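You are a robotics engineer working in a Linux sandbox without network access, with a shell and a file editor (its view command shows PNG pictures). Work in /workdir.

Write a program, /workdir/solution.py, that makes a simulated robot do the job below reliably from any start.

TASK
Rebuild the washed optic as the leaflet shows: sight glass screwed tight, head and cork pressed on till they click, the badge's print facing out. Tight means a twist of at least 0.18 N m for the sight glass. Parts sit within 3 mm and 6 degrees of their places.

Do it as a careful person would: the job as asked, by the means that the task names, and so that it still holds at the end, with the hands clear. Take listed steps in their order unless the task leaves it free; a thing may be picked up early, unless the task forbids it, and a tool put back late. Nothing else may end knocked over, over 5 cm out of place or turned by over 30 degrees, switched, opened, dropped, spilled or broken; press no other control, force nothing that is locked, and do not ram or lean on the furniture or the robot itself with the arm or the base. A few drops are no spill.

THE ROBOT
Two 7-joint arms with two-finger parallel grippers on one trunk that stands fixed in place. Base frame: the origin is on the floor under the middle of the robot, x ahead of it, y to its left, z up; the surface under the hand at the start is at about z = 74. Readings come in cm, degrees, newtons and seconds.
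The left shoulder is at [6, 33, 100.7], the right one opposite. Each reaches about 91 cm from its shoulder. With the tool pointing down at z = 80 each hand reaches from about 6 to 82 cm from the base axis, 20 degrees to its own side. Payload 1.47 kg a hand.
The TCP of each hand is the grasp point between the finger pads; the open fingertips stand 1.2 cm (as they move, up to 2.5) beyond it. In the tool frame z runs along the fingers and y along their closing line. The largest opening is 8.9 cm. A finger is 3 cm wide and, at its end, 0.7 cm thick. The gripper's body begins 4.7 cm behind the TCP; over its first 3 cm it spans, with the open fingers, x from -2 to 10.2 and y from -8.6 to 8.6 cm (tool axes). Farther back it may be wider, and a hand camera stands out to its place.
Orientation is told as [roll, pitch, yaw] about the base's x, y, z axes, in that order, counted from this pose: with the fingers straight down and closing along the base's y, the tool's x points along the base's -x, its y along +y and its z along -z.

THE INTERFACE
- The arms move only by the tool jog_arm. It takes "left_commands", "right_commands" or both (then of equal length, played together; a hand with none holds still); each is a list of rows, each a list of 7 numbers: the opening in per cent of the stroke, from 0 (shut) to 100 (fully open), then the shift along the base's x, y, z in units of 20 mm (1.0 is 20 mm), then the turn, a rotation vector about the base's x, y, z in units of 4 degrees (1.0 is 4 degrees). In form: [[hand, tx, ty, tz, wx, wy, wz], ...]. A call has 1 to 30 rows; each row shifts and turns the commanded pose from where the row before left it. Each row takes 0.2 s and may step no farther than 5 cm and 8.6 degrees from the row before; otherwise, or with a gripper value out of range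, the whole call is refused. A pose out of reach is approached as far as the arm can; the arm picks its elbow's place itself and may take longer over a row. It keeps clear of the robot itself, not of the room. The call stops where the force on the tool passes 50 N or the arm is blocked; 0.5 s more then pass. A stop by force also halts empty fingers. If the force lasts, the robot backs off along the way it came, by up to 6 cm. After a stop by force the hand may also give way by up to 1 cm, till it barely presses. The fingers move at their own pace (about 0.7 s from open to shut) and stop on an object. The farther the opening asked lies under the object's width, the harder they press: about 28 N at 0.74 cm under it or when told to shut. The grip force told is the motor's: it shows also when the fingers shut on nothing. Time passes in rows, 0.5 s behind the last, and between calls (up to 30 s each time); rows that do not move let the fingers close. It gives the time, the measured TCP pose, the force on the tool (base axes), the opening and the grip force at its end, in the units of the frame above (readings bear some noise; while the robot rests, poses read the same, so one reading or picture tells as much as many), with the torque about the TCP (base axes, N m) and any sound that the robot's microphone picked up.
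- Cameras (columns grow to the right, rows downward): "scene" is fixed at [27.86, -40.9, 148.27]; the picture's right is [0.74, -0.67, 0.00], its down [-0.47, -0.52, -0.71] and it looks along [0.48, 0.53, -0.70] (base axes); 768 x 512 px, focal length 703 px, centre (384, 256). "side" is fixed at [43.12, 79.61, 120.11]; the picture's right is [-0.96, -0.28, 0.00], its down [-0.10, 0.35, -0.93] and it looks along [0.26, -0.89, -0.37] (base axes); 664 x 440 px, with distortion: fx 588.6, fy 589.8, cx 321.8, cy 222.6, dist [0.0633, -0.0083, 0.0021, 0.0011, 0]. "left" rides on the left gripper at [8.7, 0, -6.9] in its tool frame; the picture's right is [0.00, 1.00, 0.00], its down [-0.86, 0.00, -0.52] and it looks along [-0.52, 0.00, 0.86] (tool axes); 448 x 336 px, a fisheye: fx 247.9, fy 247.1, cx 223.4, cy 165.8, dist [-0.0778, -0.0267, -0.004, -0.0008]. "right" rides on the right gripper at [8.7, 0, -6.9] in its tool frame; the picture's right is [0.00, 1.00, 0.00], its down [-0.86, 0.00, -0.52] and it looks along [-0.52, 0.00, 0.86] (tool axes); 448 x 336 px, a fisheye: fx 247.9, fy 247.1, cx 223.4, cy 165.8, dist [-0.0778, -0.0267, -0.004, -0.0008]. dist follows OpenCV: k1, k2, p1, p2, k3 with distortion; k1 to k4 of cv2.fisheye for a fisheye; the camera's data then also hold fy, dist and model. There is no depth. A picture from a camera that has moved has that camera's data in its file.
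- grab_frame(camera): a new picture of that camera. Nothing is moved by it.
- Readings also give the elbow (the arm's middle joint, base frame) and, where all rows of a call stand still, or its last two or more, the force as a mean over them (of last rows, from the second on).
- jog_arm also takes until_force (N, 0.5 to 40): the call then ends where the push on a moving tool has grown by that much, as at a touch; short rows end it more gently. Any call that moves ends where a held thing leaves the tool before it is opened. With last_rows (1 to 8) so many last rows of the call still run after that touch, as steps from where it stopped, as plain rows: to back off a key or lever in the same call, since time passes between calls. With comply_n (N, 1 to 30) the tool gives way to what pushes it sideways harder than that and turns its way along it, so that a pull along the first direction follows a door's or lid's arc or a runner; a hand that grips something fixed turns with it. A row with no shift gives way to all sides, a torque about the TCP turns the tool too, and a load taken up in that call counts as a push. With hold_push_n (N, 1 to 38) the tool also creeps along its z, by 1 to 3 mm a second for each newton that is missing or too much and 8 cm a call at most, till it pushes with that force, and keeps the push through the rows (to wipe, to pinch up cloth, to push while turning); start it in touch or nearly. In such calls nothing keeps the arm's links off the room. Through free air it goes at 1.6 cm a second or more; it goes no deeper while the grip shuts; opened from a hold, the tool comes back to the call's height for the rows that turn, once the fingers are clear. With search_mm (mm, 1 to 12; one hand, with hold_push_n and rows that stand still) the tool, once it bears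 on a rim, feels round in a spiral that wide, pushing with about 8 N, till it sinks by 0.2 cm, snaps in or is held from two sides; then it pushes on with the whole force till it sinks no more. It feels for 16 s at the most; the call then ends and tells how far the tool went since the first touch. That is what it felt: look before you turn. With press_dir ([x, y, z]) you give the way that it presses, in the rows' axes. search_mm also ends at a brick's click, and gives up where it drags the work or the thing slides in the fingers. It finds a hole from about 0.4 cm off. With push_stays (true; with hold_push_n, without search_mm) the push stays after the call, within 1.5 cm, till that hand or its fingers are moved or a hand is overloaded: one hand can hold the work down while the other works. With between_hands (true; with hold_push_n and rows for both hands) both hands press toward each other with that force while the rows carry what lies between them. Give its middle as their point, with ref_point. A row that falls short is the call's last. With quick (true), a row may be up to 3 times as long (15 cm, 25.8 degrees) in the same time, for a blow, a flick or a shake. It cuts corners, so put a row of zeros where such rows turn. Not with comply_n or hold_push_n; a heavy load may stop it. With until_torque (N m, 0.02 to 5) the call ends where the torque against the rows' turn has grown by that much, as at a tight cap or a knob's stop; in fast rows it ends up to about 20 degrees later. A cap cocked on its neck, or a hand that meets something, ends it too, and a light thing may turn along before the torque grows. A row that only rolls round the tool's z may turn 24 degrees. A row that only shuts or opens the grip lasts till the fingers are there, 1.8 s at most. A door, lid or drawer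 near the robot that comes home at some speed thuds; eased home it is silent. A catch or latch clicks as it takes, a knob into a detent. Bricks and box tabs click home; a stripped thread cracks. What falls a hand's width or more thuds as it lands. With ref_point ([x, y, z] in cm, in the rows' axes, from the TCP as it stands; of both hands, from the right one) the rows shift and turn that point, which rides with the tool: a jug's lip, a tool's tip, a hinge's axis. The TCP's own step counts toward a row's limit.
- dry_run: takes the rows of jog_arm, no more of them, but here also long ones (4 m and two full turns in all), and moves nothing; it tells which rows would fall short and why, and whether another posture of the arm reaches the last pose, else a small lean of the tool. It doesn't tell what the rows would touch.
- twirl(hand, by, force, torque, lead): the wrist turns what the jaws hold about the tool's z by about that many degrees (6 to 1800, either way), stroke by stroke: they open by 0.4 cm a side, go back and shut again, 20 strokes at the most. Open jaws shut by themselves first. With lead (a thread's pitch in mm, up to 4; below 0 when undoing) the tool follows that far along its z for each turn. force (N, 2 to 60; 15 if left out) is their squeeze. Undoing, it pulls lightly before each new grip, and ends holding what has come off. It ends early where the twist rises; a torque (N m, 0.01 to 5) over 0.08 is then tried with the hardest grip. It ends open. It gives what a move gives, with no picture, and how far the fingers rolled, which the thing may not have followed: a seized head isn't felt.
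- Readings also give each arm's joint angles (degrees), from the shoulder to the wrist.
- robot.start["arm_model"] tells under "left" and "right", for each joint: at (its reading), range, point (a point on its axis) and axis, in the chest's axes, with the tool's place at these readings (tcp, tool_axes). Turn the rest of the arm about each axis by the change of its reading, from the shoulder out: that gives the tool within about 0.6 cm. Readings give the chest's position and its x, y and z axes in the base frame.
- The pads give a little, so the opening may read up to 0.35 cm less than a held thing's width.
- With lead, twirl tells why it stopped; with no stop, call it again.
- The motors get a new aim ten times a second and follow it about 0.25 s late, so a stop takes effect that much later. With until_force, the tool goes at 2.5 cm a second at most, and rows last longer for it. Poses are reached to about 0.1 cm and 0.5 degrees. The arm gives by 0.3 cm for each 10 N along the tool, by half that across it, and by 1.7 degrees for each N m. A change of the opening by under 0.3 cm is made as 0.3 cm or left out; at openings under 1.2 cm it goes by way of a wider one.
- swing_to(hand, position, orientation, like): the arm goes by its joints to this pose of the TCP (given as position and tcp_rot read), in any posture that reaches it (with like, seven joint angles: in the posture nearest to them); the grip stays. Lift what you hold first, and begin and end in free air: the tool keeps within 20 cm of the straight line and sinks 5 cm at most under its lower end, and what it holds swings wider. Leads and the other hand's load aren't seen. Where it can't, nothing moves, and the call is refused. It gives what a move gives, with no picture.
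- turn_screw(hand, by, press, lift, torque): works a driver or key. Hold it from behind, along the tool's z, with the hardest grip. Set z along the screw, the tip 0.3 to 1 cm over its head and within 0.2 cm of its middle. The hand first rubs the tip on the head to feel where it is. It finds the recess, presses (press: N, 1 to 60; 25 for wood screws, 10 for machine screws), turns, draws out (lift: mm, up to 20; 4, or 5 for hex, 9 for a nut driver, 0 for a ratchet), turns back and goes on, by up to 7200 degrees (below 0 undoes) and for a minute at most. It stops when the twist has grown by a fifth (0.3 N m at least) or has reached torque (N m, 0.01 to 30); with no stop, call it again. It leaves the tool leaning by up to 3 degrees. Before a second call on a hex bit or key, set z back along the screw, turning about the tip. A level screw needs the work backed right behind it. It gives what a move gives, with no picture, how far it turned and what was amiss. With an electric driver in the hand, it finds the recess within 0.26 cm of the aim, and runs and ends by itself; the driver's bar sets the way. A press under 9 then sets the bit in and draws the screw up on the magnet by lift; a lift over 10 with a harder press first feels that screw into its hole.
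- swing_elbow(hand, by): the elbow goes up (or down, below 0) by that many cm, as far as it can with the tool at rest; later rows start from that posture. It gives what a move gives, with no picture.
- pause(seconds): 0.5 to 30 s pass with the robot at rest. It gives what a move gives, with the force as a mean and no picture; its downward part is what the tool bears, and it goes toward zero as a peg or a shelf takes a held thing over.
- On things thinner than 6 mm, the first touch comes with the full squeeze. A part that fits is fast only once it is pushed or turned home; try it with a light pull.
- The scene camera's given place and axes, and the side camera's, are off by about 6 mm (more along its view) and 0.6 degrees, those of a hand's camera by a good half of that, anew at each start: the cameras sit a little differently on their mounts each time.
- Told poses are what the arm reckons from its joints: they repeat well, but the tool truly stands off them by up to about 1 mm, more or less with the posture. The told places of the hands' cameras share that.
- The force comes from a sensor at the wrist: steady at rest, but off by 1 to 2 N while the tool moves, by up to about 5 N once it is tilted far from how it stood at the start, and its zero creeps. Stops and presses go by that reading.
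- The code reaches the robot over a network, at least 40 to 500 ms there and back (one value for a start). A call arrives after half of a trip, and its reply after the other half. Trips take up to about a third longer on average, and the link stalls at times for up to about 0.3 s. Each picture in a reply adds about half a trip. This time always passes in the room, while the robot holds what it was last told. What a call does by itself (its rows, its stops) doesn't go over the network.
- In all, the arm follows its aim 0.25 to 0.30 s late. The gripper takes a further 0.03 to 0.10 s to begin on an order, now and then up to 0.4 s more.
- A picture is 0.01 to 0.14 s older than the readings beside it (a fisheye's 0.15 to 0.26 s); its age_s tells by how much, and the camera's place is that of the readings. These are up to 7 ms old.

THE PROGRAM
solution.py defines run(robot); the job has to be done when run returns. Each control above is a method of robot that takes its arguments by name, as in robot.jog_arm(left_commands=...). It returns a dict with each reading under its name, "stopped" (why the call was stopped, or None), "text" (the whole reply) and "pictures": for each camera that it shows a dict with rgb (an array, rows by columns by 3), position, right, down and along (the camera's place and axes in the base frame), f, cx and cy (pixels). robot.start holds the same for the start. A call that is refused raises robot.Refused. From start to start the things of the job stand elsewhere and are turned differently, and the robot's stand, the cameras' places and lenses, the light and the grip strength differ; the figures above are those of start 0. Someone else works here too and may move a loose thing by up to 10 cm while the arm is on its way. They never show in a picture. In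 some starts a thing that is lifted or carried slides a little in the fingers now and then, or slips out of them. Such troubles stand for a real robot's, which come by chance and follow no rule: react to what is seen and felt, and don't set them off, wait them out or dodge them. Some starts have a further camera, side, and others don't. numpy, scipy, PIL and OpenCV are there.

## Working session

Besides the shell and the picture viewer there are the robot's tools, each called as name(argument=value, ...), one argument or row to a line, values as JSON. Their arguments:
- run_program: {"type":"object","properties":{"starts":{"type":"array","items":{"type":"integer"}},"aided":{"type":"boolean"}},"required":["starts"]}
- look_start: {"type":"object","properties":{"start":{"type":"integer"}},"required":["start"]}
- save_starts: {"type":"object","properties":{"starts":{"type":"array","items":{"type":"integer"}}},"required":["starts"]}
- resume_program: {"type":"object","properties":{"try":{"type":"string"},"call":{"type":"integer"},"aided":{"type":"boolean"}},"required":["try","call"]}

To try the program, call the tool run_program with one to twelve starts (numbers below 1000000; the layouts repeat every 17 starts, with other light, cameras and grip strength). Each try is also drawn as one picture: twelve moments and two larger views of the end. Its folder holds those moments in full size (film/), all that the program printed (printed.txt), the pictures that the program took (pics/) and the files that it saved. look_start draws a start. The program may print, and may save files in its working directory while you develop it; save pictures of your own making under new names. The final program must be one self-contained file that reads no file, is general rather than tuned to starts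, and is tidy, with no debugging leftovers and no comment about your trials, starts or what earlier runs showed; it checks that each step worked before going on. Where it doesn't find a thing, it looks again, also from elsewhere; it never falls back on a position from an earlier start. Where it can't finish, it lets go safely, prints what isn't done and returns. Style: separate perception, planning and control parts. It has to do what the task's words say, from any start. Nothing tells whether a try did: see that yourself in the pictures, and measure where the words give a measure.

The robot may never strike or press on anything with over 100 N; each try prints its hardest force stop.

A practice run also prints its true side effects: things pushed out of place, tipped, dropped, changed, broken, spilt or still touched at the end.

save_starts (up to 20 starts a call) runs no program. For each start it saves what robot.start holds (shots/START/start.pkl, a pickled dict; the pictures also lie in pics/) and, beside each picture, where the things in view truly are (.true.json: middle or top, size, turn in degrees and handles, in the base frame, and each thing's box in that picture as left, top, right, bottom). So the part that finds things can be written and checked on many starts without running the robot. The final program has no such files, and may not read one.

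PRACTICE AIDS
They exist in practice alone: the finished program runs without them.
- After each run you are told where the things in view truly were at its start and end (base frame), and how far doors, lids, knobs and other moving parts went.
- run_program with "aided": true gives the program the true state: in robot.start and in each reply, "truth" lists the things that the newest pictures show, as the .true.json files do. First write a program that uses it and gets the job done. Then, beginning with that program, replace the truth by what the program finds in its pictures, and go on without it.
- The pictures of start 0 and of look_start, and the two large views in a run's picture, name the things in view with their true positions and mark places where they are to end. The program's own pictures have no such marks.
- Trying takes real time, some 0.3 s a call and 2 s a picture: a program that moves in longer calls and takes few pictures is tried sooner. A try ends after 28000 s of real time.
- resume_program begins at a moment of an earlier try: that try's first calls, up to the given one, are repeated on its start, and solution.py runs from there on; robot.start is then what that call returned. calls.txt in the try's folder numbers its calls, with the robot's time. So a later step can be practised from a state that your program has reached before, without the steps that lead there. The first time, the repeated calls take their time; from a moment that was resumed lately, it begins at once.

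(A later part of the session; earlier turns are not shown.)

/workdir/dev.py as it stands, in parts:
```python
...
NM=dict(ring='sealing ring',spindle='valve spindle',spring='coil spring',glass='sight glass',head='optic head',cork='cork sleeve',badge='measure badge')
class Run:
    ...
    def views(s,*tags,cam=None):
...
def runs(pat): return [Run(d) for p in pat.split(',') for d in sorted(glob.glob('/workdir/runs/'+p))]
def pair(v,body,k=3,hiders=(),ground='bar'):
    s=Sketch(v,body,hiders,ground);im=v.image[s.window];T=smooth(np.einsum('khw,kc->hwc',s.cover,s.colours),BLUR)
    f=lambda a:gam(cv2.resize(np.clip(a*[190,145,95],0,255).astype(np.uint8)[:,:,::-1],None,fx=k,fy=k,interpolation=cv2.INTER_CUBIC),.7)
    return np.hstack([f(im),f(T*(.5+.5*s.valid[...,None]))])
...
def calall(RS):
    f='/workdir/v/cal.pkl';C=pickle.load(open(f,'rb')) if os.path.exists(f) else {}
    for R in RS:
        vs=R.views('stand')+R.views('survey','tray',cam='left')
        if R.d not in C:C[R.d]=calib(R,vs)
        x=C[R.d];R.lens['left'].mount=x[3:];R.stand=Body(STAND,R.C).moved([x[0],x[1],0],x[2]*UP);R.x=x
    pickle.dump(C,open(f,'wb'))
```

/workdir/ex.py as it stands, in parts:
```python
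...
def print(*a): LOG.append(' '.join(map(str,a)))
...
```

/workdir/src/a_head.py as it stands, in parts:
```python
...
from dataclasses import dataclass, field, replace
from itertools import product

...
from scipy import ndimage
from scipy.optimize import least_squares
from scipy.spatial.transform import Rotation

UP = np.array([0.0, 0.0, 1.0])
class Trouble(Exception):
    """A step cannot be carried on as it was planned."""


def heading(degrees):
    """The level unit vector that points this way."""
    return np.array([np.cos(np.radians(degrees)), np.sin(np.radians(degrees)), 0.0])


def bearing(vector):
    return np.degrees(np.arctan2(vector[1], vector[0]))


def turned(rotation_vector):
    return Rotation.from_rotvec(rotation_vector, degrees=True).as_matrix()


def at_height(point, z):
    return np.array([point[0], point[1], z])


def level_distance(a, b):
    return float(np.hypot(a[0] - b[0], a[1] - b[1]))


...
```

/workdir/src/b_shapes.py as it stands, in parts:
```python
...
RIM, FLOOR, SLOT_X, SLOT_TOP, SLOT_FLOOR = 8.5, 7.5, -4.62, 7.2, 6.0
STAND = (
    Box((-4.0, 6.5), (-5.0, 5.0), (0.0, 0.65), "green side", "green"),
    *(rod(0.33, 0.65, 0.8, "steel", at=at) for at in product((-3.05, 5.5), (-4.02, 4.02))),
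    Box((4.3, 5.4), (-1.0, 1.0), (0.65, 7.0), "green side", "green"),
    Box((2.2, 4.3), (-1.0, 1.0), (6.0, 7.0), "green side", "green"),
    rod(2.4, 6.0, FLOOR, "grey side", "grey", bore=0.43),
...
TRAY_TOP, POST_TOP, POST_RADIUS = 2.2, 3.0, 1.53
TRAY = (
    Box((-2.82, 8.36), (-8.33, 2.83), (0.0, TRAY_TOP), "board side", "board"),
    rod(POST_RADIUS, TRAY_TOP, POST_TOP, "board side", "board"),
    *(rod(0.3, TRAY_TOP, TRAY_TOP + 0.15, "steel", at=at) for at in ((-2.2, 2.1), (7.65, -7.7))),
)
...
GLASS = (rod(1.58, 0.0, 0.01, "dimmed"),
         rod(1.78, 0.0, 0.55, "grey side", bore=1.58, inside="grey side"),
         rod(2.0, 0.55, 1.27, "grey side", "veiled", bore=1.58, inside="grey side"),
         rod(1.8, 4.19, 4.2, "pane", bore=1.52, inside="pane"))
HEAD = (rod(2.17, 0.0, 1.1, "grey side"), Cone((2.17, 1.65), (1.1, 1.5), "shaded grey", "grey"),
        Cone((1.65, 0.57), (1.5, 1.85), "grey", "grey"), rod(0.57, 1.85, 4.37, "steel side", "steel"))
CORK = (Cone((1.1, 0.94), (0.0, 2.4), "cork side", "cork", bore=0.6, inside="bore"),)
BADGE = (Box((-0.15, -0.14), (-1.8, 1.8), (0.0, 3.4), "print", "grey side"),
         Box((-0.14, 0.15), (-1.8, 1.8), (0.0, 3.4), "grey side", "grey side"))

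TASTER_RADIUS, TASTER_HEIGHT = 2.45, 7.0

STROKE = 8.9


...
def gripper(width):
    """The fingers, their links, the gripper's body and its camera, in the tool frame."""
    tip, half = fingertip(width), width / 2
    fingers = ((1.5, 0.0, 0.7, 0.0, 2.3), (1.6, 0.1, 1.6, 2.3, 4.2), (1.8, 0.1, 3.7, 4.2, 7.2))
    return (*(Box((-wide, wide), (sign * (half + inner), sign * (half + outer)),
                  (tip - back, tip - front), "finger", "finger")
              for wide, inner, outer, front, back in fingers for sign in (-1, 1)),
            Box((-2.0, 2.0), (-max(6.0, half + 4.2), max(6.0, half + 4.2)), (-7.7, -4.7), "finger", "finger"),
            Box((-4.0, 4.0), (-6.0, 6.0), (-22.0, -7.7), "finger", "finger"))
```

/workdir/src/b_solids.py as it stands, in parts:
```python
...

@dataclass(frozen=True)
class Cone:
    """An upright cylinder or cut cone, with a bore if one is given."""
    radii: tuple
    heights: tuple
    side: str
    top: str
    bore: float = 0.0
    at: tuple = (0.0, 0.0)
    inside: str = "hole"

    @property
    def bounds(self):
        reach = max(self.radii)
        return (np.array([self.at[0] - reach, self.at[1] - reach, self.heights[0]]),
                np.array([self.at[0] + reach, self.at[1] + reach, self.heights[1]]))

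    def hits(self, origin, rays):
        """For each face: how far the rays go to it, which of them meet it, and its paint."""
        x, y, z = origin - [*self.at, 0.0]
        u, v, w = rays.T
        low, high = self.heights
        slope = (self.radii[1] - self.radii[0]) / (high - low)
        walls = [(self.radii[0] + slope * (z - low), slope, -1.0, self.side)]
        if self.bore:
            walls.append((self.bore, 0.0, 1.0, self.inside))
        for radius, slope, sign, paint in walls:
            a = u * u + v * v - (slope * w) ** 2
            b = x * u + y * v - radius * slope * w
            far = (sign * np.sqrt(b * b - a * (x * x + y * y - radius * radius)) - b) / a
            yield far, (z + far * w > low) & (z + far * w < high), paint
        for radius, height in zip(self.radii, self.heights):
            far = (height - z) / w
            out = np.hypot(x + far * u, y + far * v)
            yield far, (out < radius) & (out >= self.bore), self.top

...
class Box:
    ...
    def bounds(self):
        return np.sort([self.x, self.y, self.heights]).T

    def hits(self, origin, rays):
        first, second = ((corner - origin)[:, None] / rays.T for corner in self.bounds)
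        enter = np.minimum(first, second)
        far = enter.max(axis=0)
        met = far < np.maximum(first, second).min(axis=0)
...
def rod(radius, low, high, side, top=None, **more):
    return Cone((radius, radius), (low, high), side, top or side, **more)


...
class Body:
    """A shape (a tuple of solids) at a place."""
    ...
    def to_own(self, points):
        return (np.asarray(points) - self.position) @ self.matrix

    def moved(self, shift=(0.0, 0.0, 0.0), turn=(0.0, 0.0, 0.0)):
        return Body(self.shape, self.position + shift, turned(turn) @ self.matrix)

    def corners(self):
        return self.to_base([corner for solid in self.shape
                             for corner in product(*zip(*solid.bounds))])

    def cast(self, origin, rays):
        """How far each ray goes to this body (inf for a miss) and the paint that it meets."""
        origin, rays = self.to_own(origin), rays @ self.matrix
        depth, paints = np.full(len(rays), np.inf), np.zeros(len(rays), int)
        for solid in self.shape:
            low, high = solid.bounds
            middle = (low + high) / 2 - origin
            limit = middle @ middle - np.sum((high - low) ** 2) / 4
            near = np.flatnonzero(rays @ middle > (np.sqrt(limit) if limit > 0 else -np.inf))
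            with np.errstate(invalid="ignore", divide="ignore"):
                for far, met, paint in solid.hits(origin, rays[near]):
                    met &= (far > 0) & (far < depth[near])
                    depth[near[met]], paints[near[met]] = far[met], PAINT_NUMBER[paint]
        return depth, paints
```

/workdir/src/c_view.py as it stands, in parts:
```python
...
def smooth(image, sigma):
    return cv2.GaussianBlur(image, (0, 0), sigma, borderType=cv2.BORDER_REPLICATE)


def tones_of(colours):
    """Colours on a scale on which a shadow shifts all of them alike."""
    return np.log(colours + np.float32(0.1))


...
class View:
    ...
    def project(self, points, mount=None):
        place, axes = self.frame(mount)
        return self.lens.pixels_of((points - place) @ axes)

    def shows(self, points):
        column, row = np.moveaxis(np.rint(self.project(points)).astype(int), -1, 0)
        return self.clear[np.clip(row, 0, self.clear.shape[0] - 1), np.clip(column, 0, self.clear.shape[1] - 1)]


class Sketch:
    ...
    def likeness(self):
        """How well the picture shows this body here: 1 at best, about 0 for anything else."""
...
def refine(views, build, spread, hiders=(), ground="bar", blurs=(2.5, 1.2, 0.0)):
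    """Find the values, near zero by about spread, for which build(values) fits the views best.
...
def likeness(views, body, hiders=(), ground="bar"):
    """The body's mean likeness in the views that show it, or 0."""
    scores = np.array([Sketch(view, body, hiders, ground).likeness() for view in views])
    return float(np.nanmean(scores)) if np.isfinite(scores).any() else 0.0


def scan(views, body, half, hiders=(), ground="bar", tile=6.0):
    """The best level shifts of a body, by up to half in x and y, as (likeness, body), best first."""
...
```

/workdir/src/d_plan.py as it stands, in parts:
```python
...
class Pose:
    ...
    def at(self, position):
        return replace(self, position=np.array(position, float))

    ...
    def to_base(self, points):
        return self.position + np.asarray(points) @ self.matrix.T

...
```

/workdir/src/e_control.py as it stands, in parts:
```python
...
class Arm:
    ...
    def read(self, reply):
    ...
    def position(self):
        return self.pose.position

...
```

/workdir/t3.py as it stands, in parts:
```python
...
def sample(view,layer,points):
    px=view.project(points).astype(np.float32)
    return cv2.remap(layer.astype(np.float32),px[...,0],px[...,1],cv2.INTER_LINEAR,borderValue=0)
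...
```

View /workdir/v/a.png

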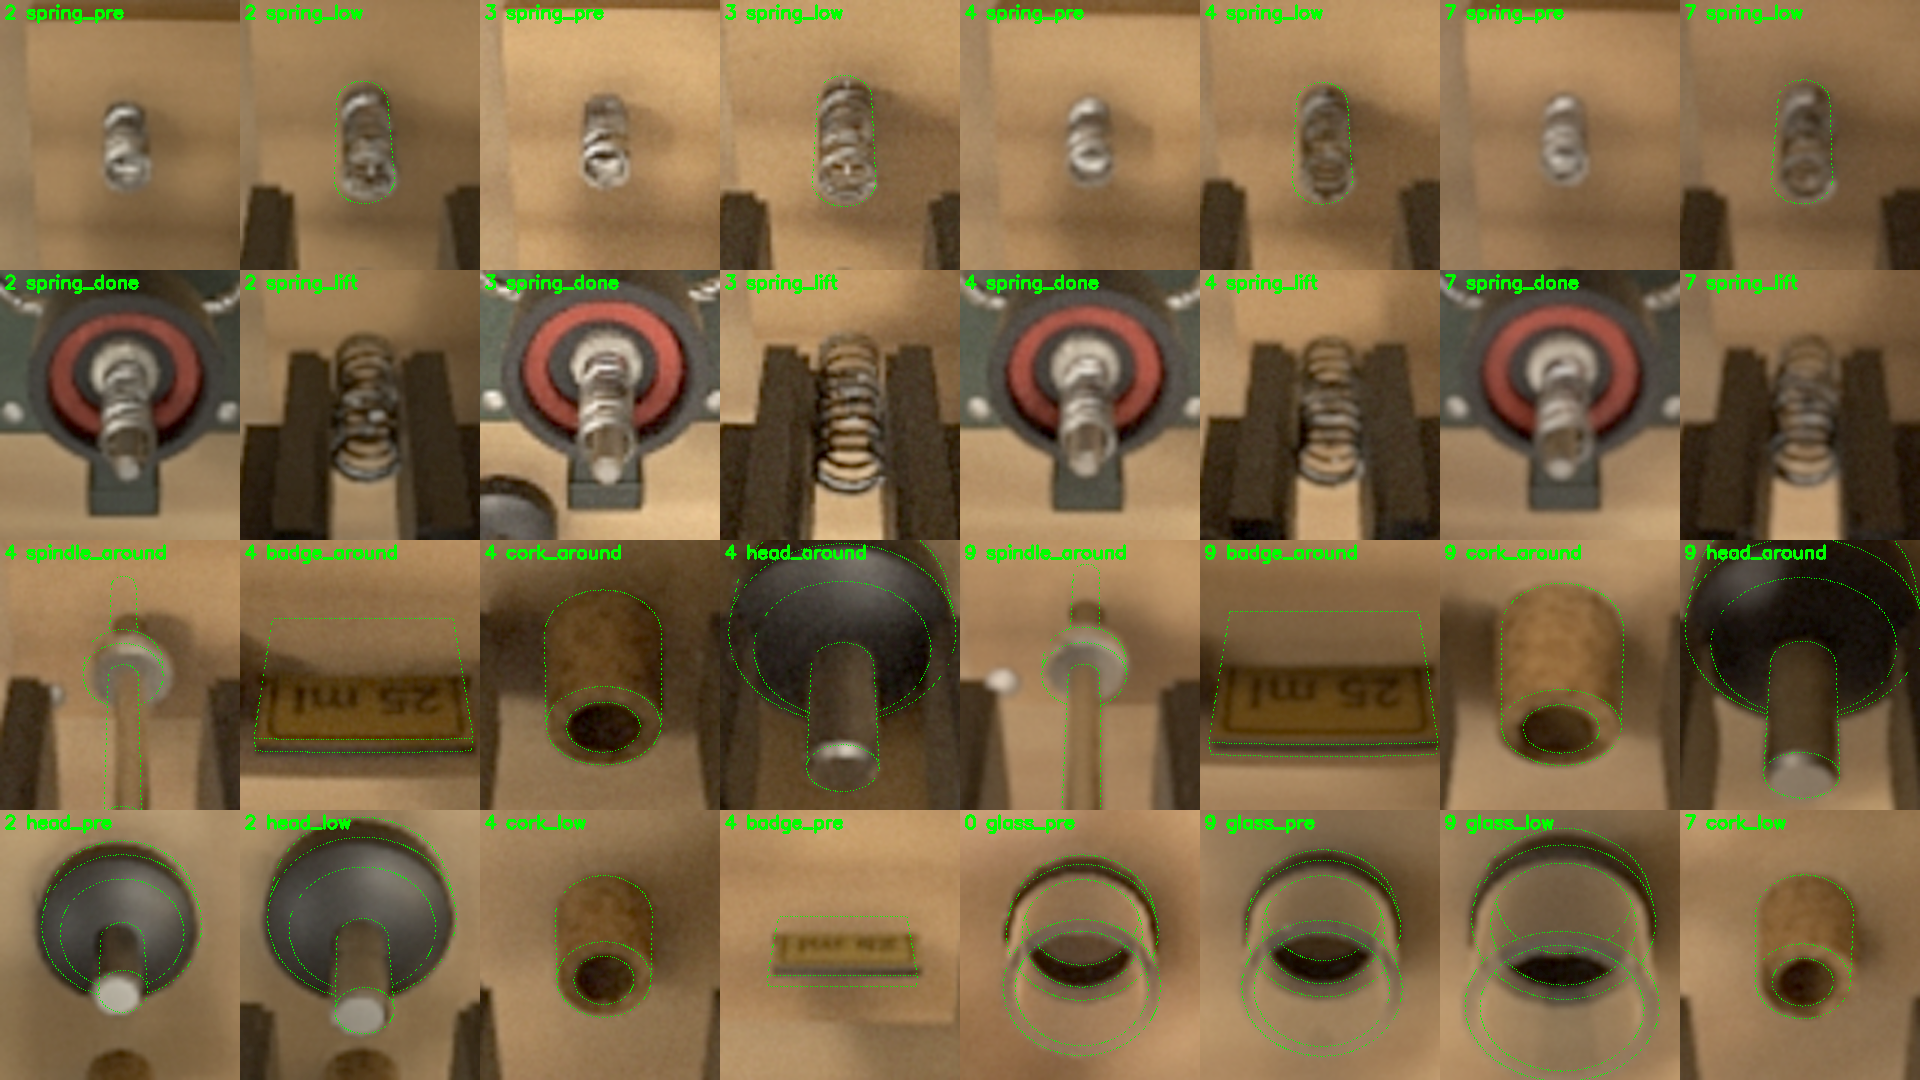

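```bash
cd /workdir; cat > t4.py <<'E'
from dev import *
import dev
RS=runs('013_start0,014_start17,014_start1,014_start6,016_start*');calall(RS)
SH=dict(ring=(RING,.25),spindle=(SPINDLE,3.8),spring=(SPRING,1.5),badge=(BADGE,1.7),glass=(GLASS,2.1),head=(HEAD,2.2),cork=(CORK,1.2))
for lum in (1,.5,.25,.1):
    def tones_of(c):
        t=np.log(c+np.float32(.1));return t-np.float32(1-lum)*t.mean(-1,keepdims=True)
    dev.tones_of=tones_of;print('lum',lum)
    for n,(sh,h) in SH.items():
        res={}
        for R in RS:
            tray=Body(TRAY,R.post);hid=[R.stand,tray];gr='shaded board' if n in('ring','spindle','spring','badge') else 'bar'
            for kind,vs in (('pre',R.views(n+'_pre',cam='left')),('low',R.views(n+'_low',cam='left')),('far',R.views('survey',cam='left'))):
                vs=vs[-1:] if kind!='far' else vs
                if not vs:continue
                for v in vs:v.tones=tones_of(v.image)
                t=vs[0].truth[NM[n]] if kind!='far' else R.T[NM[n]]
                if t['tilt']>3:continue
                c=np.array(t['centre'])-h*UP;res.setdefault(kind,[]).append(likeness(vs,Body(sh,c),hid,gr))
                if kind=='pre':
                    o=[s for s,b in scan(vs,Body(sh,c),(6,6),hid,gr) if level_distance(b.position,c)>2.5];res.setdefault('false',[]).append(o[0] if o else 0)
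                if n in('glass','head'):res.setdefault('margin '+kind,[]).append(res[kind][-1]-likeness(vs,Body(SH['head' if n=='glass' else 'glass'][0],c),hid,gr))
        print('  ',n,'  '.join(f'{k} {min(a):.2f}/{np.mean(a):.2f}/{max(a):.2f}' for k,a in res.items()))
E
time python t4.py
cat > t5.py <<'E'
from dev import *
RS=runs('013_start0,014_start17,014_start1,014_start6,016_start*');calall(RS)
for R in RS:
    vs=R.views('tray');t=vs[0].truth[NM['ring']];c=np.array(t['centre']);t0=time.time()
    tr=Body(TRAY,R.post+[.2,.1,0]);x=refine(vs,lambda x:(tr.moved([x[0],x[1],0],x[2]*UP),None),[.5,.5,2],[R.stand],blurs=(1.5,0));tray=tr.moved([x[0],x[1],0],x[2]*UP)
    s,b=scan(vs,Body(RING,tray.position+3*UP),(3,3),[],'board')[0]
    f=lambda x:b.moved(x[:3],[x[3],x[4],0])
    x=refine(vs,lambda x:(f(x),None),[.5,.5,.3,15,15],[tray],'board');r=f(x);e=r.to_base([0,0,.25])
    print(R.start,'tray',(tray.position-R.post)[:2],round(tray.yaw,2),'| ring off',(c-R.post)[:2],round(c[2],2),'tilt',t['tilt'],'dir',round(bearing(c-R.post)),'| err',e-c,'tilt',round(r.lean,1),'dir',round(bearing(r.axis)),'like',round(s,2),round(likeness(vs,r,[tray],'board'),2),f'{time.time()-t0:.1f}s')
E
python t5.py
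```

```text
lum 1
   ring pre 0.45/0.67/0.83  false 0.37/0.40/0.43  far 0.65/0.70/0.76
   spindle pre 0.64/0.78/0.86  false 0.32/0.36/0.39  far 0.42/0.57/0.70  low 0.56/0.74/0.85
   spring pre 0.13/0.18/0.28  false 0.11/0.16/0.23  far 0.09/0.19/0.30  low 0.05/0.09/0.13
   badge pre 0.52/0.65/0.80  false 0.34/0.39/0.44  far 0.62/0.73/0.80  low 0.57/0.61/0.66
   glass pre 0.49/0.71/0.83  false 0.15/0.35/0.53  margin pre 0.23/0.44/0.55  far 0.77/0.84/0.93  margin far 0.04/0.15/0.29  low 0.55/0.65/0.76  margin low 0.30/0.37/0.45
   head pre 0.59/0.67/0.75  false 0.22/0.30/0.39  margin pre 0.24/0.30/0.36  far 0.81/0.86/0.91  margin far 0.03/0.14/0.22  low 0.56/0.64/0.70  margin low 0.23/0.28/0.35
   cork pre 0.78/0.84/0.89  false 0.25/0.31/0.38  far 0.70/0.83/0.91  low 0.70/0.77/0.82
lum 0.5
   ring pre 0.67/0.80/0.89  false 0.47/0.53/0.56  far 0.74/0.78/0.83
   spindle pre 0.69/0.80/0.87  false 0.29/0.34/0.39  far 0.45/0.59/0.69  low 0.59/0.76/0.85
   spring pre 0.33/0.42/0.59  false 0.15/0.22/0.27  far 0.18/0.39/0.56  low 0.11/0.21/0.32
   badge pre 0.65/0.75/0.85  false 0.40/0.43/0.48  far 0.72/0.80/0.85  low 0.69/0.73/0.79
   glass pre 0.46/0.69/0.82  false 0.14/0.32/0.51  margin pre 0.26/0.45/0.55  far 0.75/0.82/0.90  margin far 0.05/0.16/0.30  low 0.54/0.64/0.75  margin low 0.29/0.38/0.47
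   head pre 0.61/0.67/0.72  false 0.13/0.21/0.29  margin pre 0.25/0.31/0.36  far 0.78/0.84/0.88  margin far 0.06/0.17/0.24  low 0.57/0.64/0.70  margin low 0.22/0.29/0.41
   cork pre 0.78/0.85/0.90  false 0.22/0.40/0.51  far 0.72/0.83/0.91  low 0.75/0.80/0.85
lum 0.25
   ring pre 0.79/0.87/0.93  false 0.64/0.65/0.66  far 0.80/0.84/0.89
   spindle pre 0.74/0.83/0.88  false 0.33/0.37/0.41  far 0.50/0.62/0.72  low 0.63/0.78/0.86
   spring pre 0.56/0.65/0.80  false 0.21/0.26/0.29  far 0.27/0.55/0.72  low 0.18/0.33/0.52
   badge pre 0.72/0.82/0.89  false 0.45/0.54/0.60  far 0.80/0.85/0.91  low 0.75/0.80/0.86
   glass pre 0.38/0.64/0.79  false 0.14/0.26/0.47  margin pre 0.29/0.46/0.56  far 0.71/0.75/0.80  margin far 0.05/0.19/0.33  low 0.53/0.59/0.69  margin low 0.28/0.39/0.51
   head pre 0.54/0.67/0.75  false 0.07/0.19/0.36  margin pre 0.25/0.35/0.48  far 0.71/0.79/0.85  margin far 0.14/0.23/0.29  low 0.53/0.63/0.76  margin low 0.19/0.32/0.53
   cork pre 0.79/0.87/0.91  false 0.31/0.54/0.67  far 0.75/0.83/0.92  low 0.79/0.85/0.90
lum 0.1
   ring pre 0.83/0.90/0.95  false 0.69/0.70/0.70  far 0.82/0.86/0.91
   spindle pre 0.78/0.84/0.88  false 0.36/0.45/0.52  far 0.54/0.65/0.73  low 0.65/0.79/0.86
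   spring pre 0.71/0.78/0.89  false 0.26/0.30/0.34  far 0.33/0.63/0.78  low 0.22/0.41/0.63
   badge pre 0.75/0.84/0.92  false 0.48/0.63/0.70  far 0.83/0.88/0.94  low 0.77/0.82/0.89
   glass pre 0.18/0.49/0.71  false 0.19/0.33/0.44  margin pre 0.28/0.43/0.54  far 0.49/0.54/0.61  margin far -0.04/0.20/0.34  low 0.31/0.45/0.53  margin low 0.25/0.36/0.51
   head pre 0.38/0.66/0.83  false 0.00/0.29/0.56  margin pre 0.22/0.42/0.62  far 0.56/0.69/0.79  margin far 0.33/0.41/0.48  low 0.40/0.61/0.84  margin low 0.18/0.38/0.67
   cork pre 0.79/0.88/0.92  false 0.39/0.63/0.74  far 0.76/0.84/0.93  low 0.80/0.88/0.93
0 tray [-0.   -0.05] 0.17 | ring off [-0.2  0.4] 77.2 tilt 0 dir 117 | err [ 0.02 -0.03  0.  ] tilt 4.1 dir -44 like 0.65 0.72 1.3s
17 tray [ 0.08 -0.15] 0.01 | ring off [-0.2  0.4] 77.2 tilt 0 dir 117 | err [ 0.1  -0.05 -0.06] tilt 1.4 dir 27 like 0.65 0.75 1.4s
1 tray [ 0.04 -0.08] 0.06 | ring off [ 0.5 -1.2] 77.1 tilt 21 dir -67 | err [ 0.05 -0.03 -0.14] tilt 20.8 dir -67 like 0.38 0.67 1.4s
6 tray [ 0.03 -0.05] 0.16 | ring off [-0.8 -0.4] 77.1 tilt 24 dir -153 | err [ 0.44  0.33 -0.16] tilt 10.6 dir -32 like 0.47 0.55 1.4s
2 tray [-0.02  0.03] 0.27 | ring off [ 0.6 -0.1] 77.2 tilt 7 dir -9 | err [-0.05  0.1  -0.01] tilt 7.5 dir -13 like 0.64 0.74 1.2s
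3 tray [-0.03 -0.02] 0.08 | ring off [0. 0.] 77.2 tilt 0 dir 0 | err [-0.06  0.06  0.04] tilt 2.2 dir -72 like 0.72 0.8 1.4s
4 tray [0.02 0.1 ] 0.22 | ring off [0. 0.] 77.2 tilt 0 dir 0 | err [ 0.01  0.2  -0.01] tilt 3.0 dir -49 like 0.67 0.78 1.3s
7 tray [-0.01 -0.02] 0.16 | ring off [ 0.5 -0.4] 77.2 tilt 11 dir -39 | err [-0.04  0.07 -0.03] tilt 13.6 dir -39 like 0.61 0.71 1.3s
8 tray [-0.01 -0.07] 0.05 | ring off [0. 1.] 77.1 tilt 23 dir 90 | err [-0.01  0.07 -0.04] tilt 24.4 dir 85 like 0.38 0.76 1.4s
9 tray [-0.03 -0.05] 0.49 | ring off [1.2 0.1] 77.1 tilt 22 dir 5 | err [-0.57 -0.09  0.05] tilt 12.0 dir -173 like 0.45 0.54 1.6s
real	0m32.670s
user	0m30.981s
sys	0m1.356s
```

```bash
cd /workdir; python - <<'E'
s=open('src/c_view.py').read()
s=s.replace('''    """Colours on a scale on which a shadow shifts all of them alike."""
    return np.log(colours + np.float32(0.1))''','''    """Colours on a scale on which shadows and glints count for little."""
    tones = np.log(colours + np.float32(0.1))
    return tones - np.float32(0.65) * tones.mean(axis=-1, keepdims=True)''')
s=s.replace('''    def shows(self, points):
        column, row = np.moveaxis(np.rint(self.project(points)).astype(int), -1, 0)
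        return self.clear[np.clip(row, 0, self.clear.shape[0] - 1), np.clip(column, 0, self.clear.shape[1] - 1)]
''','''    def sample(self, layer, points):
        """What this layer of the picture holds at these points; 0 where they are not in clear view."""
        pixels = np.moveaxis(self.project(points), -1, 0)[::-1]
        return ndimage.map_coordinates(np.float32(layer * self.clear), pixels, order=1)

    def shows(self, points):
        return self.sample(1.0, points) > 0.5

    def bare(self):
        """Where the picture shows the bar top itself."""
        red, green, blue = np.moveaxis(np.log(smooth(self.image, 1.0) + 0.02), -1, 0)
        wood = (np.abs(blue - red) < 0.22) & (np.abs(green - red) < 0.1) & (green > np.log(0.5))
        return ndimage.binary_erosion(wood, iterations=2)

    def lines(self):
        """How much each pixel is part of a thin dark line."""
        brightness = np.log(self.image + np.float32(0.1)).mean(axis=2)
        return np.clip(10.0 * cv2.morphologyEx(brightness, cv2.MORPH_BLACKHAT, np.ones((5, 5))), 0.0, 1.0)
''')
open('src/c_view.py','w').write(s)
s=open('src/b_solids.py').read()
s=s.replace('''        return (np.array([self.at[0] - reach, self.at[1] - reach, self.heights[0]]),
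                np.array([self.at[0] + reach, self.at[1] + reach, self.heights[1]]))
''','''        return (np.array([self.at[0] - reach, self.at[1] - reach, self.heights[0]]),
                np.array([self.at[0] + reach, self.at[1] + reach, self.heights[1]]))

    def shifted(self, x, y, z):
        return replace(self, at=(self.at[0] + x, self.at[1] + y), heights=tuple(np.add(self.heights, z)))
''')
s=s.replace('''        return np.sort([self.x, self.y, self.heights]).T
''','''        return np.sort([self.x, self.y, self.heights]).T

    def shifted(self, x, y, z):
        return replace(self, x=tuple(np.add(self.x, x)), y=tuple(np.add(self.y, y)),
                       heights=tuple(np.add(self.heights, z)))
''')
s=s.replace('''    def cast(self, origin, rays):''','''    def skin(self, cell=0.5):
        """Points on the top of each solid, about one cell apart."""
        points = []
        for solid in self.shape:
            low, high = solid.bounds
            spans = (np.linspace(a, b, int((b - a) / cell) + 2) for a, b in zip(low[:2], high[:2]))
            top = np.array(list(product(*spans, [high[2]])))
            if isinstance(solid, Cone):
                top = top[np.linalg.norm(top[:, :2] - solid.at, axis=1) < max(solid.radii) + 0.15]
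            points.extend(top)
        return self.to_base(points)

    def distance(self, points):
        """How far the nearest of these points is from the boxes around the solids; below 0 inside."""
        points = self.to_own(points)
        nearest = np.inf
        for low, high in (solid.bounds for solid in self.shape):
            out = np.maximum(low - points, points - high)
            gaps = np.linalg.norm(out.clip(min=0.0), axis=1) + out.max(axis=1).clip(max=0.0)
            nearest = gaps.min(initial=nearest)
        return nearest

    def cast(self, origin, rays):''')
open('src/b_solids.py','w').write(s)
s=open('src/b_shapes.py').read()
s=s.replace('''STROKE = 8.9
''','''
@dataclass(frozen=True)
class Part:
    name: str
    shape: tuple
    seat: tuple         # of its foot on the stand
    mouth: float        # how high on the stand its foot first meets what it goes into
    hold: float         # how high above its foot the TCP takes it
    gap: float          # the opening that clears it
    squeeze: float      # the opening asked to hold it
    width: float        # the opening read while it is held
    likeness: float     # the least that a close picture of it shows
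    nest: tuple = None  # of its foot on the tray, if it is kept there


RING = Part("sealing ring", RING_SHAPE, seat=(0.0, 0.0, FLOOR + 0.05), mouth=RIM, nest=(0.0, 0.0, POST_TOP),
            hold=2.5, gap=4.6, squeeze=2.1, width=2.05, likeness=0.6)
SPINDLE = Part("valve spindle", SPINDLE_SHAPE, seat=(0.0, 0.0, 4.3), mouth=FLOOR, nest=(5.8, -5.8, 0.5),
               hold=8.1, gap=2.5, squeeze=0.0, width=0.6, likeness=0.5)
SPRING = Part("spring", SPRING_SHAPE, seat=(0.0, 0.0, 8.0), mouth=11.9, nest=(0.0, -5.8, TRAY_TOP),
              hold=4.0, gap=2.5, squeeze=0.6, width=1.2, likeness=0.33)
GLASS = Part("sight glass", GLASS_SHAPE, seat=(0.0, 0.0, 8.0), mouth=RIM,
             hold=4.6, gap=5.5, squeeze=2.8, width=3.55, likeness=0.38)
HEAD = Part("head", HEAD_SHAPE, seat=(0.0, 0.0, 11.5), mouth=12.2,
            hold=4.7, gap=3.0, squeeze=0.0, width=1.15, likeness=0.42)
CORK = Part("cork", CORK_SHAPE, seat=(0.0, 0.0, 13.2), mouth=15.9,
            hold=3.4, gap=3.6, squeeze=1.0, width=2.0, likeness=0.6)
BADGE = Part("badge", BADGE_SHAPE, seat=(SLOT_X, 0.0, SLOT_FLOOR), mouth=SLOT_TOP, nest=(5.8, -0.2, 0.5),
             hold=4.5, gap=5.0, squeeze=2.8, width=3.6, likeness=0.55)
PARTS = (RING, SPINDLE, SPRING, GLASS, HEAD, CORK, BADGE)
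FULL_TRAY = TRAY + tuple(solid.shifted(*part.nest) for part in PARTS if part.nest for solid in part.shape)

STROKE = 8.9
CAMERA = Box((2.0, 10.4), (-2.5, 2.5), (-12.0, -4.7), "finger", "finger")
''')
for n in 'RING SPINDLE SPRING GLASS HEAD CORK BADGE'.split():
    s=s.replace(f'\n{n} = (',f'\n{n}_SHAPE = (')
s=s.replace('''
         rod(1.78''','''
               rod(1.78''').replace('''
         rod(2.0, 0.55''','''
               rod(2.0, 0.55''').replace('''
         rod(1.8, 4.19''','''
               rod(1.8, 4.19''').replace('''
        Cone((1.65, 0.57)''','''
              Cone((1.65, 0.57)''').replace('''
         Box((-0.14, 0.15)''','''
               Box((-0.14, 0.15)''')
s=s.replace("the gripper's body and its camera","and the gripper's body").replace("their links, and","their links and")
open('src/b_shapes.py','w').write(s)
s=open('src/a_head.py').read()
s=s.replace('from scipy.optimize import least_squares\n','')
s=s.replace('''    """A step cannot be carried on as it was planned."""
''','''    """The job cannot be carried on."""


class Mishap(Trouble):
    """A step went amiss and may be begun again."""
''')
open('src/a_head.py','w').write(s)
E
cat > src/c_world.py <<'E'


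def locate(views, body, hiders=(), ground="bar", spread=(0.5, 0.5, 0.0, 0.0, 0.0, 0.0)):
    """Fit a body to the views by its shifts and turns that have a spread; give (likeness, body)."""
    free = np.eye(6)[:, np.nonzero(spread)[0]]
    placed = lambda values: body.moved(*np.split(free @ values, 2))
    values = refine(views, lambda values: (placed(values), None), spread @ free, hiders, ground)
    return likeness(views, placed(values), hiders, ground), placed(values)


BAR_LEVEL = 74.0
BAR_MIDDLE, BAR_HALF = (62.0, 0.0), (28.0, 40.0)  # the stretch of the bar that the arms can work on
MOUNT_SPREAD = (0.35, 0.35, 0.35, 0.4, 0.4, 0.4)
CLUTTER_HEIGHT = 24.0  # taken for what no camera sees over


def bar_grid(cell, z):
    spans = (np.arange(middle - half - 4.0, middle + half + 4.0, cell)
             for middle, half in zip(BAR_MIDDLE, BAR_HALF))
    return np.stack(np.meshgrid(*spans, [z], indexing="ij"), axis=-1)[:, :, 0]


def find_tasters(views, level):
    """The clear tasting glasses, known by the thin dark circles of their lips."""
    cell = 0.15
    points = bar_grid(cell, level + TASTER_HEIGHT)
    radii = np.hypot(*np.mgrid[-22:23, -22:23]) * cell

    def around(layer, radius):
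        circle = np.float32(np.abs(radii - radius) < 0.13)
        return cv2.filter2D(layer, -1, circle / circle.sum())

    score, count = 0.0, 0.5
    for view in views:
        lines = view.sample(view.lines(), points)
        score += around(lines, TASTER_RADIUS) - np.maximum(around(lines, TASTER_RADIUS - 0.7),
                                                           around(lines, TASTER_RADIUS + 0.7))
        count += around(view.sample(1.0, points), TASTER_RADIUS)
    score /= count
    lips = points[(score == ndimage.maximum_filter(score, size=25)) & (score > 0.2)]
    return [Body((rod(TASTER_RADIUS, 0.0, TASTER_HEIGHT, "pane"),), at_height(lip, level)) for lip in lips]


def carve(views, level):
    """The tops of whatever stands on the bar: a place is free above where the bar is seen past it."""
    tops = bar_grid(0.7, level + CLUTTER_HEIGHT).reshape(-1, 3)
    for view in views:
        bare = view.bare()
        for z in level + np.arange(CLUTTER_HEIGHT):
            higher = np.flatnonzero(tops[:, 2] > z)
            tops[higher[view.sample(bare, tops[higher] * [1, 1, 0] + z * UP) > 0.5], 2] = z
    return tops[tops[:, 2] > level]


class Scene:
    """What is known of the stand, the tray, the parts and all else on the bar."""

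    def __init__(self):
        self.level = BAR_LEVEL
        self.stand = self.tray = None
        self.loose, self.fitted = {}, []
        self.clutter = np.zeros((0, 3))

    def seat(self, part):
        return Body(part.shape, self.stand.to_base(part.seat), self.stand.matrix)

    def nest(self, part):
        return Body(part.shape, self.tray.to_base(part.nest), self.tray.matrix)

    def fixtures(self):
        return [body for body in (self.stand, self.tray) if body] + [self.seat(part) for part in self.fitted]

    def bodies(self, but=None):
        return self.fixtures() + [body for part, body in self.loose.items() if part is not but]

    def obstacles(self, but=None):
        """Points on the tops of all things but this part."""
        return np.vstack([self.clutter, *(body.skin() for body in self.bodies(but))])

    def top(self, but=None):
        """The height above which things can be carried across."""
        return max(self.level + 10.0, *(body.corners()[:, 2].max() for body in self.bodies(but)))

    def ground(self, body):
        """The paint that shows behind a body."""
        if body.position[2] < self.level + 0.25:
            return "bar"
        return "grey" if level_distance(body.position, self.stand.position) < 6.0 else "shaded board"

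    def on_bar(self, shape, yaw=0.0):
        return Body(shape, at_height(BAR_MIDDLE, self.level), turned(yaw * UP))

    def find_fixture(self, views, shape, least):
        """The stand or the tray, however it is turned, or None."""
        found = []
        for yaw in sorted(range(-165, 181, 15), key=abs):
            found += scan(views, self.on_bar(shape, yaw), BAR_HALF, self.fixtures(), tile=8.0)[:1]
            score, body = max(found, key=lambda pair: pair[0], default=(0.0, None))
            if score > least:
                return body
        return None

    def calibrate(self, views, spread):
        """Fit the mount of one camera together with the stand's x, y, z and yaw; give the likeness."""
        stand = self.stand
        placed = lambda values: stand.moved(values[:3], values[3] * UP)
        values = refine(views, lambda values: (placed(values), values[4:]),
                        [*np.maximum(spread, 0.001), *MOUNT_SPREAD], blurs=(3.0, 1.5, 0.0))
        self.stand, views[0].lens.mount = placed(values), values[4:]
        self.level = self.stand.position[2]
        return likeness(views, self.stand)

    def read_tray(self, views):
        """Fit the tray closely, and see which way the badge's print faces in it."""
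        _, tray = locate(views, replace(self.tray, shape=FULL_TRAY), [self.stand],
                         spread=(0.7, 0.7, 0.0, 0.0, 0.0, 4.0))
        self.tray = replace(tray, shape=TRAY)
        self.loose.update((part, self.nest(part)) for part in PARTS if part.nest)
        self.loose[BADGE] = max((self.nest(BADGE).moved(turn=yaw * UP) for yaw in (0.0, 180.0)),
                                key=lambda badge: likeness(views, badge, [self.tray], "shaded board"))

    def find_standing(self, views, parts):
        """Share out the places on the bar that look like these parts among them; give those found."""
        options = [[(score, body) for score, body in
                    scan(views, self.on_bar(part.shape), BAR_HALF, self.fixtures(), tile=8.0)[:4]
                    if score > 0.45] + [(0.0, None)] for part in parts]
        apart = lambda choice: all(level_distance(a.position, b.position) > 2.0
                                   for (_, a), (_, b) in combinations(choice, 2) if a and b)
        best = max(filter(apart, product(*options)), key=lambda choice: sum(score for score, _ in choice))
        found = {part: body for part, (_, body) in zip(parts, best) if body}
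        self.loose.update(found)
        return list(found)

    def map_clutter(self, views):
        """Note all that stands about, apart from the things whose shapes are known."""
        tops = carve(views, self.level)
        known = cKDTree(np.vstack([body.skin() for body in self.bodies()])[:, :2])
        tops = tops[known.query(tops[:, :2])[0] > 1.5]
        self.clutter = np.vstack([tops, *(taster.skin() for taster in find_tasters(views, self.level))])

    def spot(self, views, part, reach):
        """The part as close views show it within reach of its last place, or None."""
        last, hiders = self.loose[part], self.fixtures()
        ground = self.ground(last)
        others = [body for other, body in self.loose.items() if other is not part]
        for _, body in scan(views, last, (reach, reach), hiders, ground, tile=4.0)[:3]:
            if any(level_distance(body.position, other.position) < 1.5 for other in others):
                continue
            if part is SPRING:  # its glinting wire has no steady edges
                body = last if level_distance(body.position, last.position) < 0.5 else body
                score = likeness(views, body, hiders, ground)
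            else:
                score, body = locate(views, body, hiders, ground)
            if score > part.likeness:
                return body
        return None

    def spot_ring(self, views, around, reach):
        """The ring, lying flat or askew at about this place, or None."""
        hiders = self.fixtures()
        flat = Body(RING.shape, around)
        ground = self.ground(flat)
        guesses = [flat] + [flat.moved(-0.15 * UP, 20.0 * heading(way)) for way in range(0, 360, 45)]
        found = [pair for guess in guesses for pair in scan(views, guess, (reach, reach), (), ground)[:1]]
        found.sort(key=lambda pair: -pair[0])
        fits = [locate(views, body, hiders, ground, (0.5, 0.5, 0.3, 12.0, 12.0, 0.0)) for _, body in found[:2]]
        score, body = max(fits, key=lambda pair: pair[0], default=(0.0, None))
        return body if score > RING.likeness else None
E
sed -i 's/^from itertools import product/from itertools import combinations, product/; s/^from scipy.spatial.transform import Rotation/from scipy.spatial import cKDTree\nfrom scipy.spatial.transform import Rotation/' src/a_head.py
cat > t5.py <<'E'
from dev import *
RS=runs('013_start0,014_start17,014_start1,014_start6,016_start*');calall(RS)
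PN=dict(ring=(RING,.25),spindle=(SPINDLE,3.8),spring=(SPRING,1.5),glass=(GLASS,2.1),head=(HEAD,2.2),cork=(CORK,1.2),badge=(BADGE,1.7))
for R in RS:
    S=Scene();sv=R.views('survey');T=[time.time()];tk=lambda:T.append(time.time())
    st=S.find_fixture(sv,STAND,.55);tk()
    S.stand=R.stand;l=S.calibrate(R.views('survey',cam='right'),(0,0,0,0));tk()
    S.tray=S.find_fixture(sv,FULL_TRAY,.5);lt=likeness(sv,S.tray);tk()
    vs=R.views('tray');S.read_tray(vs);tk()
    f=S.find_standing(sv,(GLASS,HEAD,CORK));tk()
    S.map_clutter(sv+vs+R.views('stand'));tk()
    t=vs[0].truth[NM['ring']];c=np.array(t['centre']);r=S.spot_ring(vs,S.nest(RING).position,2.5);tk()
    print(R.start,'times',np.diff(T).round(1),'stand',round(likeness(sv,st),2),round(l,2),'tray',round(lt,2),(S.tray.position-R.post)[:2],round(S.tray.yaw,2),'badge',round(S.loose[BADGE].yaw),'loose',[(S.loose[PN[n][0]].position-R.T[NM[n]]['centre'])[:2].round(1).tolist() for n in('glass','head','cork')],len(S.clutter))
    print('    ring',t['tilt'],round(bearing(c-R.post)),'| err',r.to_base([0,0,.25])-c,'tilt',round(r.lean,1),round(bearing(r.axis)),round(likeness(vs,r,[S.tray],'shaded board'),2))
    o='    done:'
    prev=None
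    for n,(p,h) in PN.items():
        vs=R.views(n+'_done')[-1:]
        if not vs:break
        b=S.seat(p);hid=S.fixtures()
        for gr in ('grey',):
            s,bb=locate(vs,b,hid,gr,(0,0,.4,0,0,0));o+=f' {n} {s:.2f} dz {bb.position[2]-b.position[2]:.2f} (absent {likeness(prev or R.views("stand")[:1],b,hid,gr):.2f})'
        S.fitted.append(p);prev=vs
    print(o)
E
python t5.py
```

```text
0 times [5.4 0.3 6.1 3.6 9.7 1.6 1.7] stand 0.85 0.87 tray 0.66 [-0.02 -0.02] 0.05 badge 0 loose [[0.2, 0.0], [-0.1, -0.1], [-0.0, 0.0]] 2622
    ring 0 117 | err [ 0.01 -0.02  0.01] tilt 3.3 -42 0.87
    done: ring 0.81 dz -0.02 (absent -0.22) spindle 0.70 dz -0.05 (absent 0.23) spring 0.40 dz -0.63 (absent 0.10) glass 0.25 dz 0.01 (absent 0.17) head 0.56 dz 0.28 (absent 0.14) cork 0.38 dz 0.39 (absent -0.15) badge 0.58 dz 1.06 (absent -0.13)
17 times [5.5 0.3 6.1 3.6 9.9 1.6 1.7] stand 0.82 0.8 tray 0.64 [ 0.09 -0.  ] -0.35 badge 0 loose [[0.3, 0.0], [0.0, -0.2], [0.1, -0.1]] 2569
    ring 0 117 | err [ 0.09 -0.04 -0.06] tilt 1.2 44 0.9
    done: ring 0.75 dz -0.07 (absent -0.28) spindle 0.64 dz -0.01 (absent 0.29) spring 0.43 dz -0.59 (absent 0.12) glass 0.36 dz 0.11 (absent 0.18) head 0.53 dz 0.20 (absent 0.17) cork 0.49 dz 0.12 (absent -0.11) badge 0.78 dz 0.04 (absent -0.19)
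1 times [ 5.6  0.2  6.3  2.4 10.1  1.5  1.8] stand 0.84 0.83 tray 0.58 [ 0.03 -0.97] 0.03 badge 0 loose [[-0.1, -0.1], [-0.0, -0.2], [0.1, -0.0]] 2833
    ring 21 -67 | err [ 0.04 -0.02 -0.15] tilt 21.5 -67 0.89
    done: ring 0.77 dz -0.04 (absent -0.22) spindle 0.69 dz -0.01 (absent 0.26) spring 0.36 dz -0.65 (absent 0.15) glass 0.36 dz 0.03 (absent 0.18) head 0.51 dz 0.14 (absent 0.12) cork 0.56 dz 0.04 (absent -0.05) badge 0.79 dz 0.14 (absent -0.15)
6 times [5.4 0.3 6.  3.4 9.9 1.5 1.8] stand 0.85 0.86 tray 0.6 [ 0.02 -0.03] 0.15 badge 0 loose [[-0.0, 0.1], [-0.0, 0.1], [0.1, -0.1]] 2694
    ring 24 -153 | err [-0.02  0.04 -0.01] tilt 26.1 -152 0.9
    done: ring 0.79 dz -0.04 (absent -0.28) spindle 0.73 dz 0.01 (absent 0.30) spring 0.44 dz -0.62 (absent 0.17) glass 0.33 dz 0.09 (absent 0.16) head 0.58 dz 0.12 (absent 0.18) cork 0.57 dz 0.05 (absent -0.07) badge 0.70 dz 0.17 (absent -0.17)
2 times [ 5.2  0.3  6.4  1.8 10.4  1.7  1.9] stand 0.83 0.83 tray 0.72 [-0.02  0.05] 0.13 badge 0 loose [[-0.1, 0.0], [0.1, -0.0], [0.0, -0.0]] 3638
    ring 7 -9 | err [-0.05  0.1  -0.01] tilt 7.5 -13 0.89
    done: ring 0.80 dz -0.11 (absent -0.30) spindle 0.68 dz -0.04 (absent 0.28) spring 0.47 dz -0.66 (absent 0.16) glass 0.32 dz 0.03 (absent 0.19) head 0.58 dz 0.16 (absent 0.13) cork 0.58 dz 0.21 (absent -0.13) badge 0.78 dz -0.02 (absent -0.14)
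3 times [ 6.1  0.3  6.4  2.4 10.3  1.6  2. ] stand 0.85 0.84 tray 0.73 [-0.04  0.03] 0.09 badge 0 loose [[-0.1, 0.0], [-0.4, -0.1], [-0.1, 0.2]] 2004
    ring 0 0 | err [-0.06  0.05  0.04] tilt 2.2 -71 0.91
    done: ring 0.76 dz 0.03 (absent -0.24) spindle 0.71 dz -0.01 (absent 0.24) spring 0.45 dz -0.51 (absent 0.15) glass 0.31 dz 0.04 (absent 0.15) head 0.56 dz 0.16 (absent 0.19) cork 0.57 dz 0.09 (absent -0.10) badge 0.77 dz 0.00 (absent -0.17)
4 times [ 5.7  0.5  6.6  2.  10.5  1.7  2. ] stand 0.81 0.83 tray 0.71 [0.01 0.12] 0.13 badge 0 loose [[-0.0, -0.1], [0.0, 0.0], [-0.1, 0.1]] 2415
    ring 0 0 | err [ 0.01  0.2  -0.02] tilt 2.8 -44 0.91
    done: ring 0.80 dz -0.12 (absent -0.23) spindle 0.73 dz -0.09 (absent 0.28) spring 0.45 dz -0.80 (absent 0.17) glass 0.34 dz 0.02 (absent 0.15) head 0.54 dz 0.09 (absent 0.13) cork 0.54 dz 0.04 (absent -0.10) badge 0.80 dz -0.10 (absent -0.20)
7 times [ 5.9  0.3  6.4  2.8 10.7  1.7  1.8] stand 0.87 0.86 tray 0.72 [-0.01 -0.01] 0.2 badge 0 loose [[0.0, -0.1], [-0.0, -0.0], [-0.1, -0.2]] 2601
    ring 11 -39 | err [-0.04  0.06 -0.03] tilt 13.5 -39 0.91
    done: ring 0.78 dz 0.04 (absent -0.23) spindle 0.69 dz -0.01 (absent 0.28) spring 0.50 dz -0.57 (absent 0.11) glass 0.32 dz 0.10 (absent 0.21) head 0.60 dz 0.15 (absent 0.23) cork 0.59 dz 0.19 (absent -0.12) badge 0.83 dz 0.15 (absent -0.18)
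8 times [ 5.8  0.6  6.8  2.8 11.   1.7  1.8] stand 0.79 0.86 tray 0.7 [-0.03 -0.03] 0.28 badge 0 loose [[-0.0, -0.1], [-0.2, 0.0], [-0.2, -0.2]] 3533
    ring 23 90 | err [-0.    0.07 -0.07] tilt 24.6 85 0.88
    done: ring 0.78 dz -0.15 (absent -0.21) spindle 0.68 dz -0.11 (absent 0.24) spring 0.41 dz -0.74 (absent 0.12) glass 0.30 dz 0.02 (absent 0.16)
9 times [ 6.   0.5  7.1  3.  10.5  1.6  1.8] stand 0.87 0.88 tray 0.77 [-0.02 -0.02] 0.36 badge 0 loose [[0.3, -0.2], [-0.2, -0.1], [-0.0, -0.1]] 2674
    ring 22 5 | err [-0.04  0.03 -0.09] tilt 22.0 1 0.92
    done: ring 0.76 dz -0.02 (absent -0.20) spindle 0.72 dz 0.00 (absent 0.18) spring 0.47 dz -0.59 (absent 0.13) glass 0.33 dz 0.03 (absent 0.15) head 0.57 dz 0.13 (absent 0.24) cork 0.55 dz 0.09 (absent -0.13) badge 0.83 dz 0.12 (absent -0.22)
```

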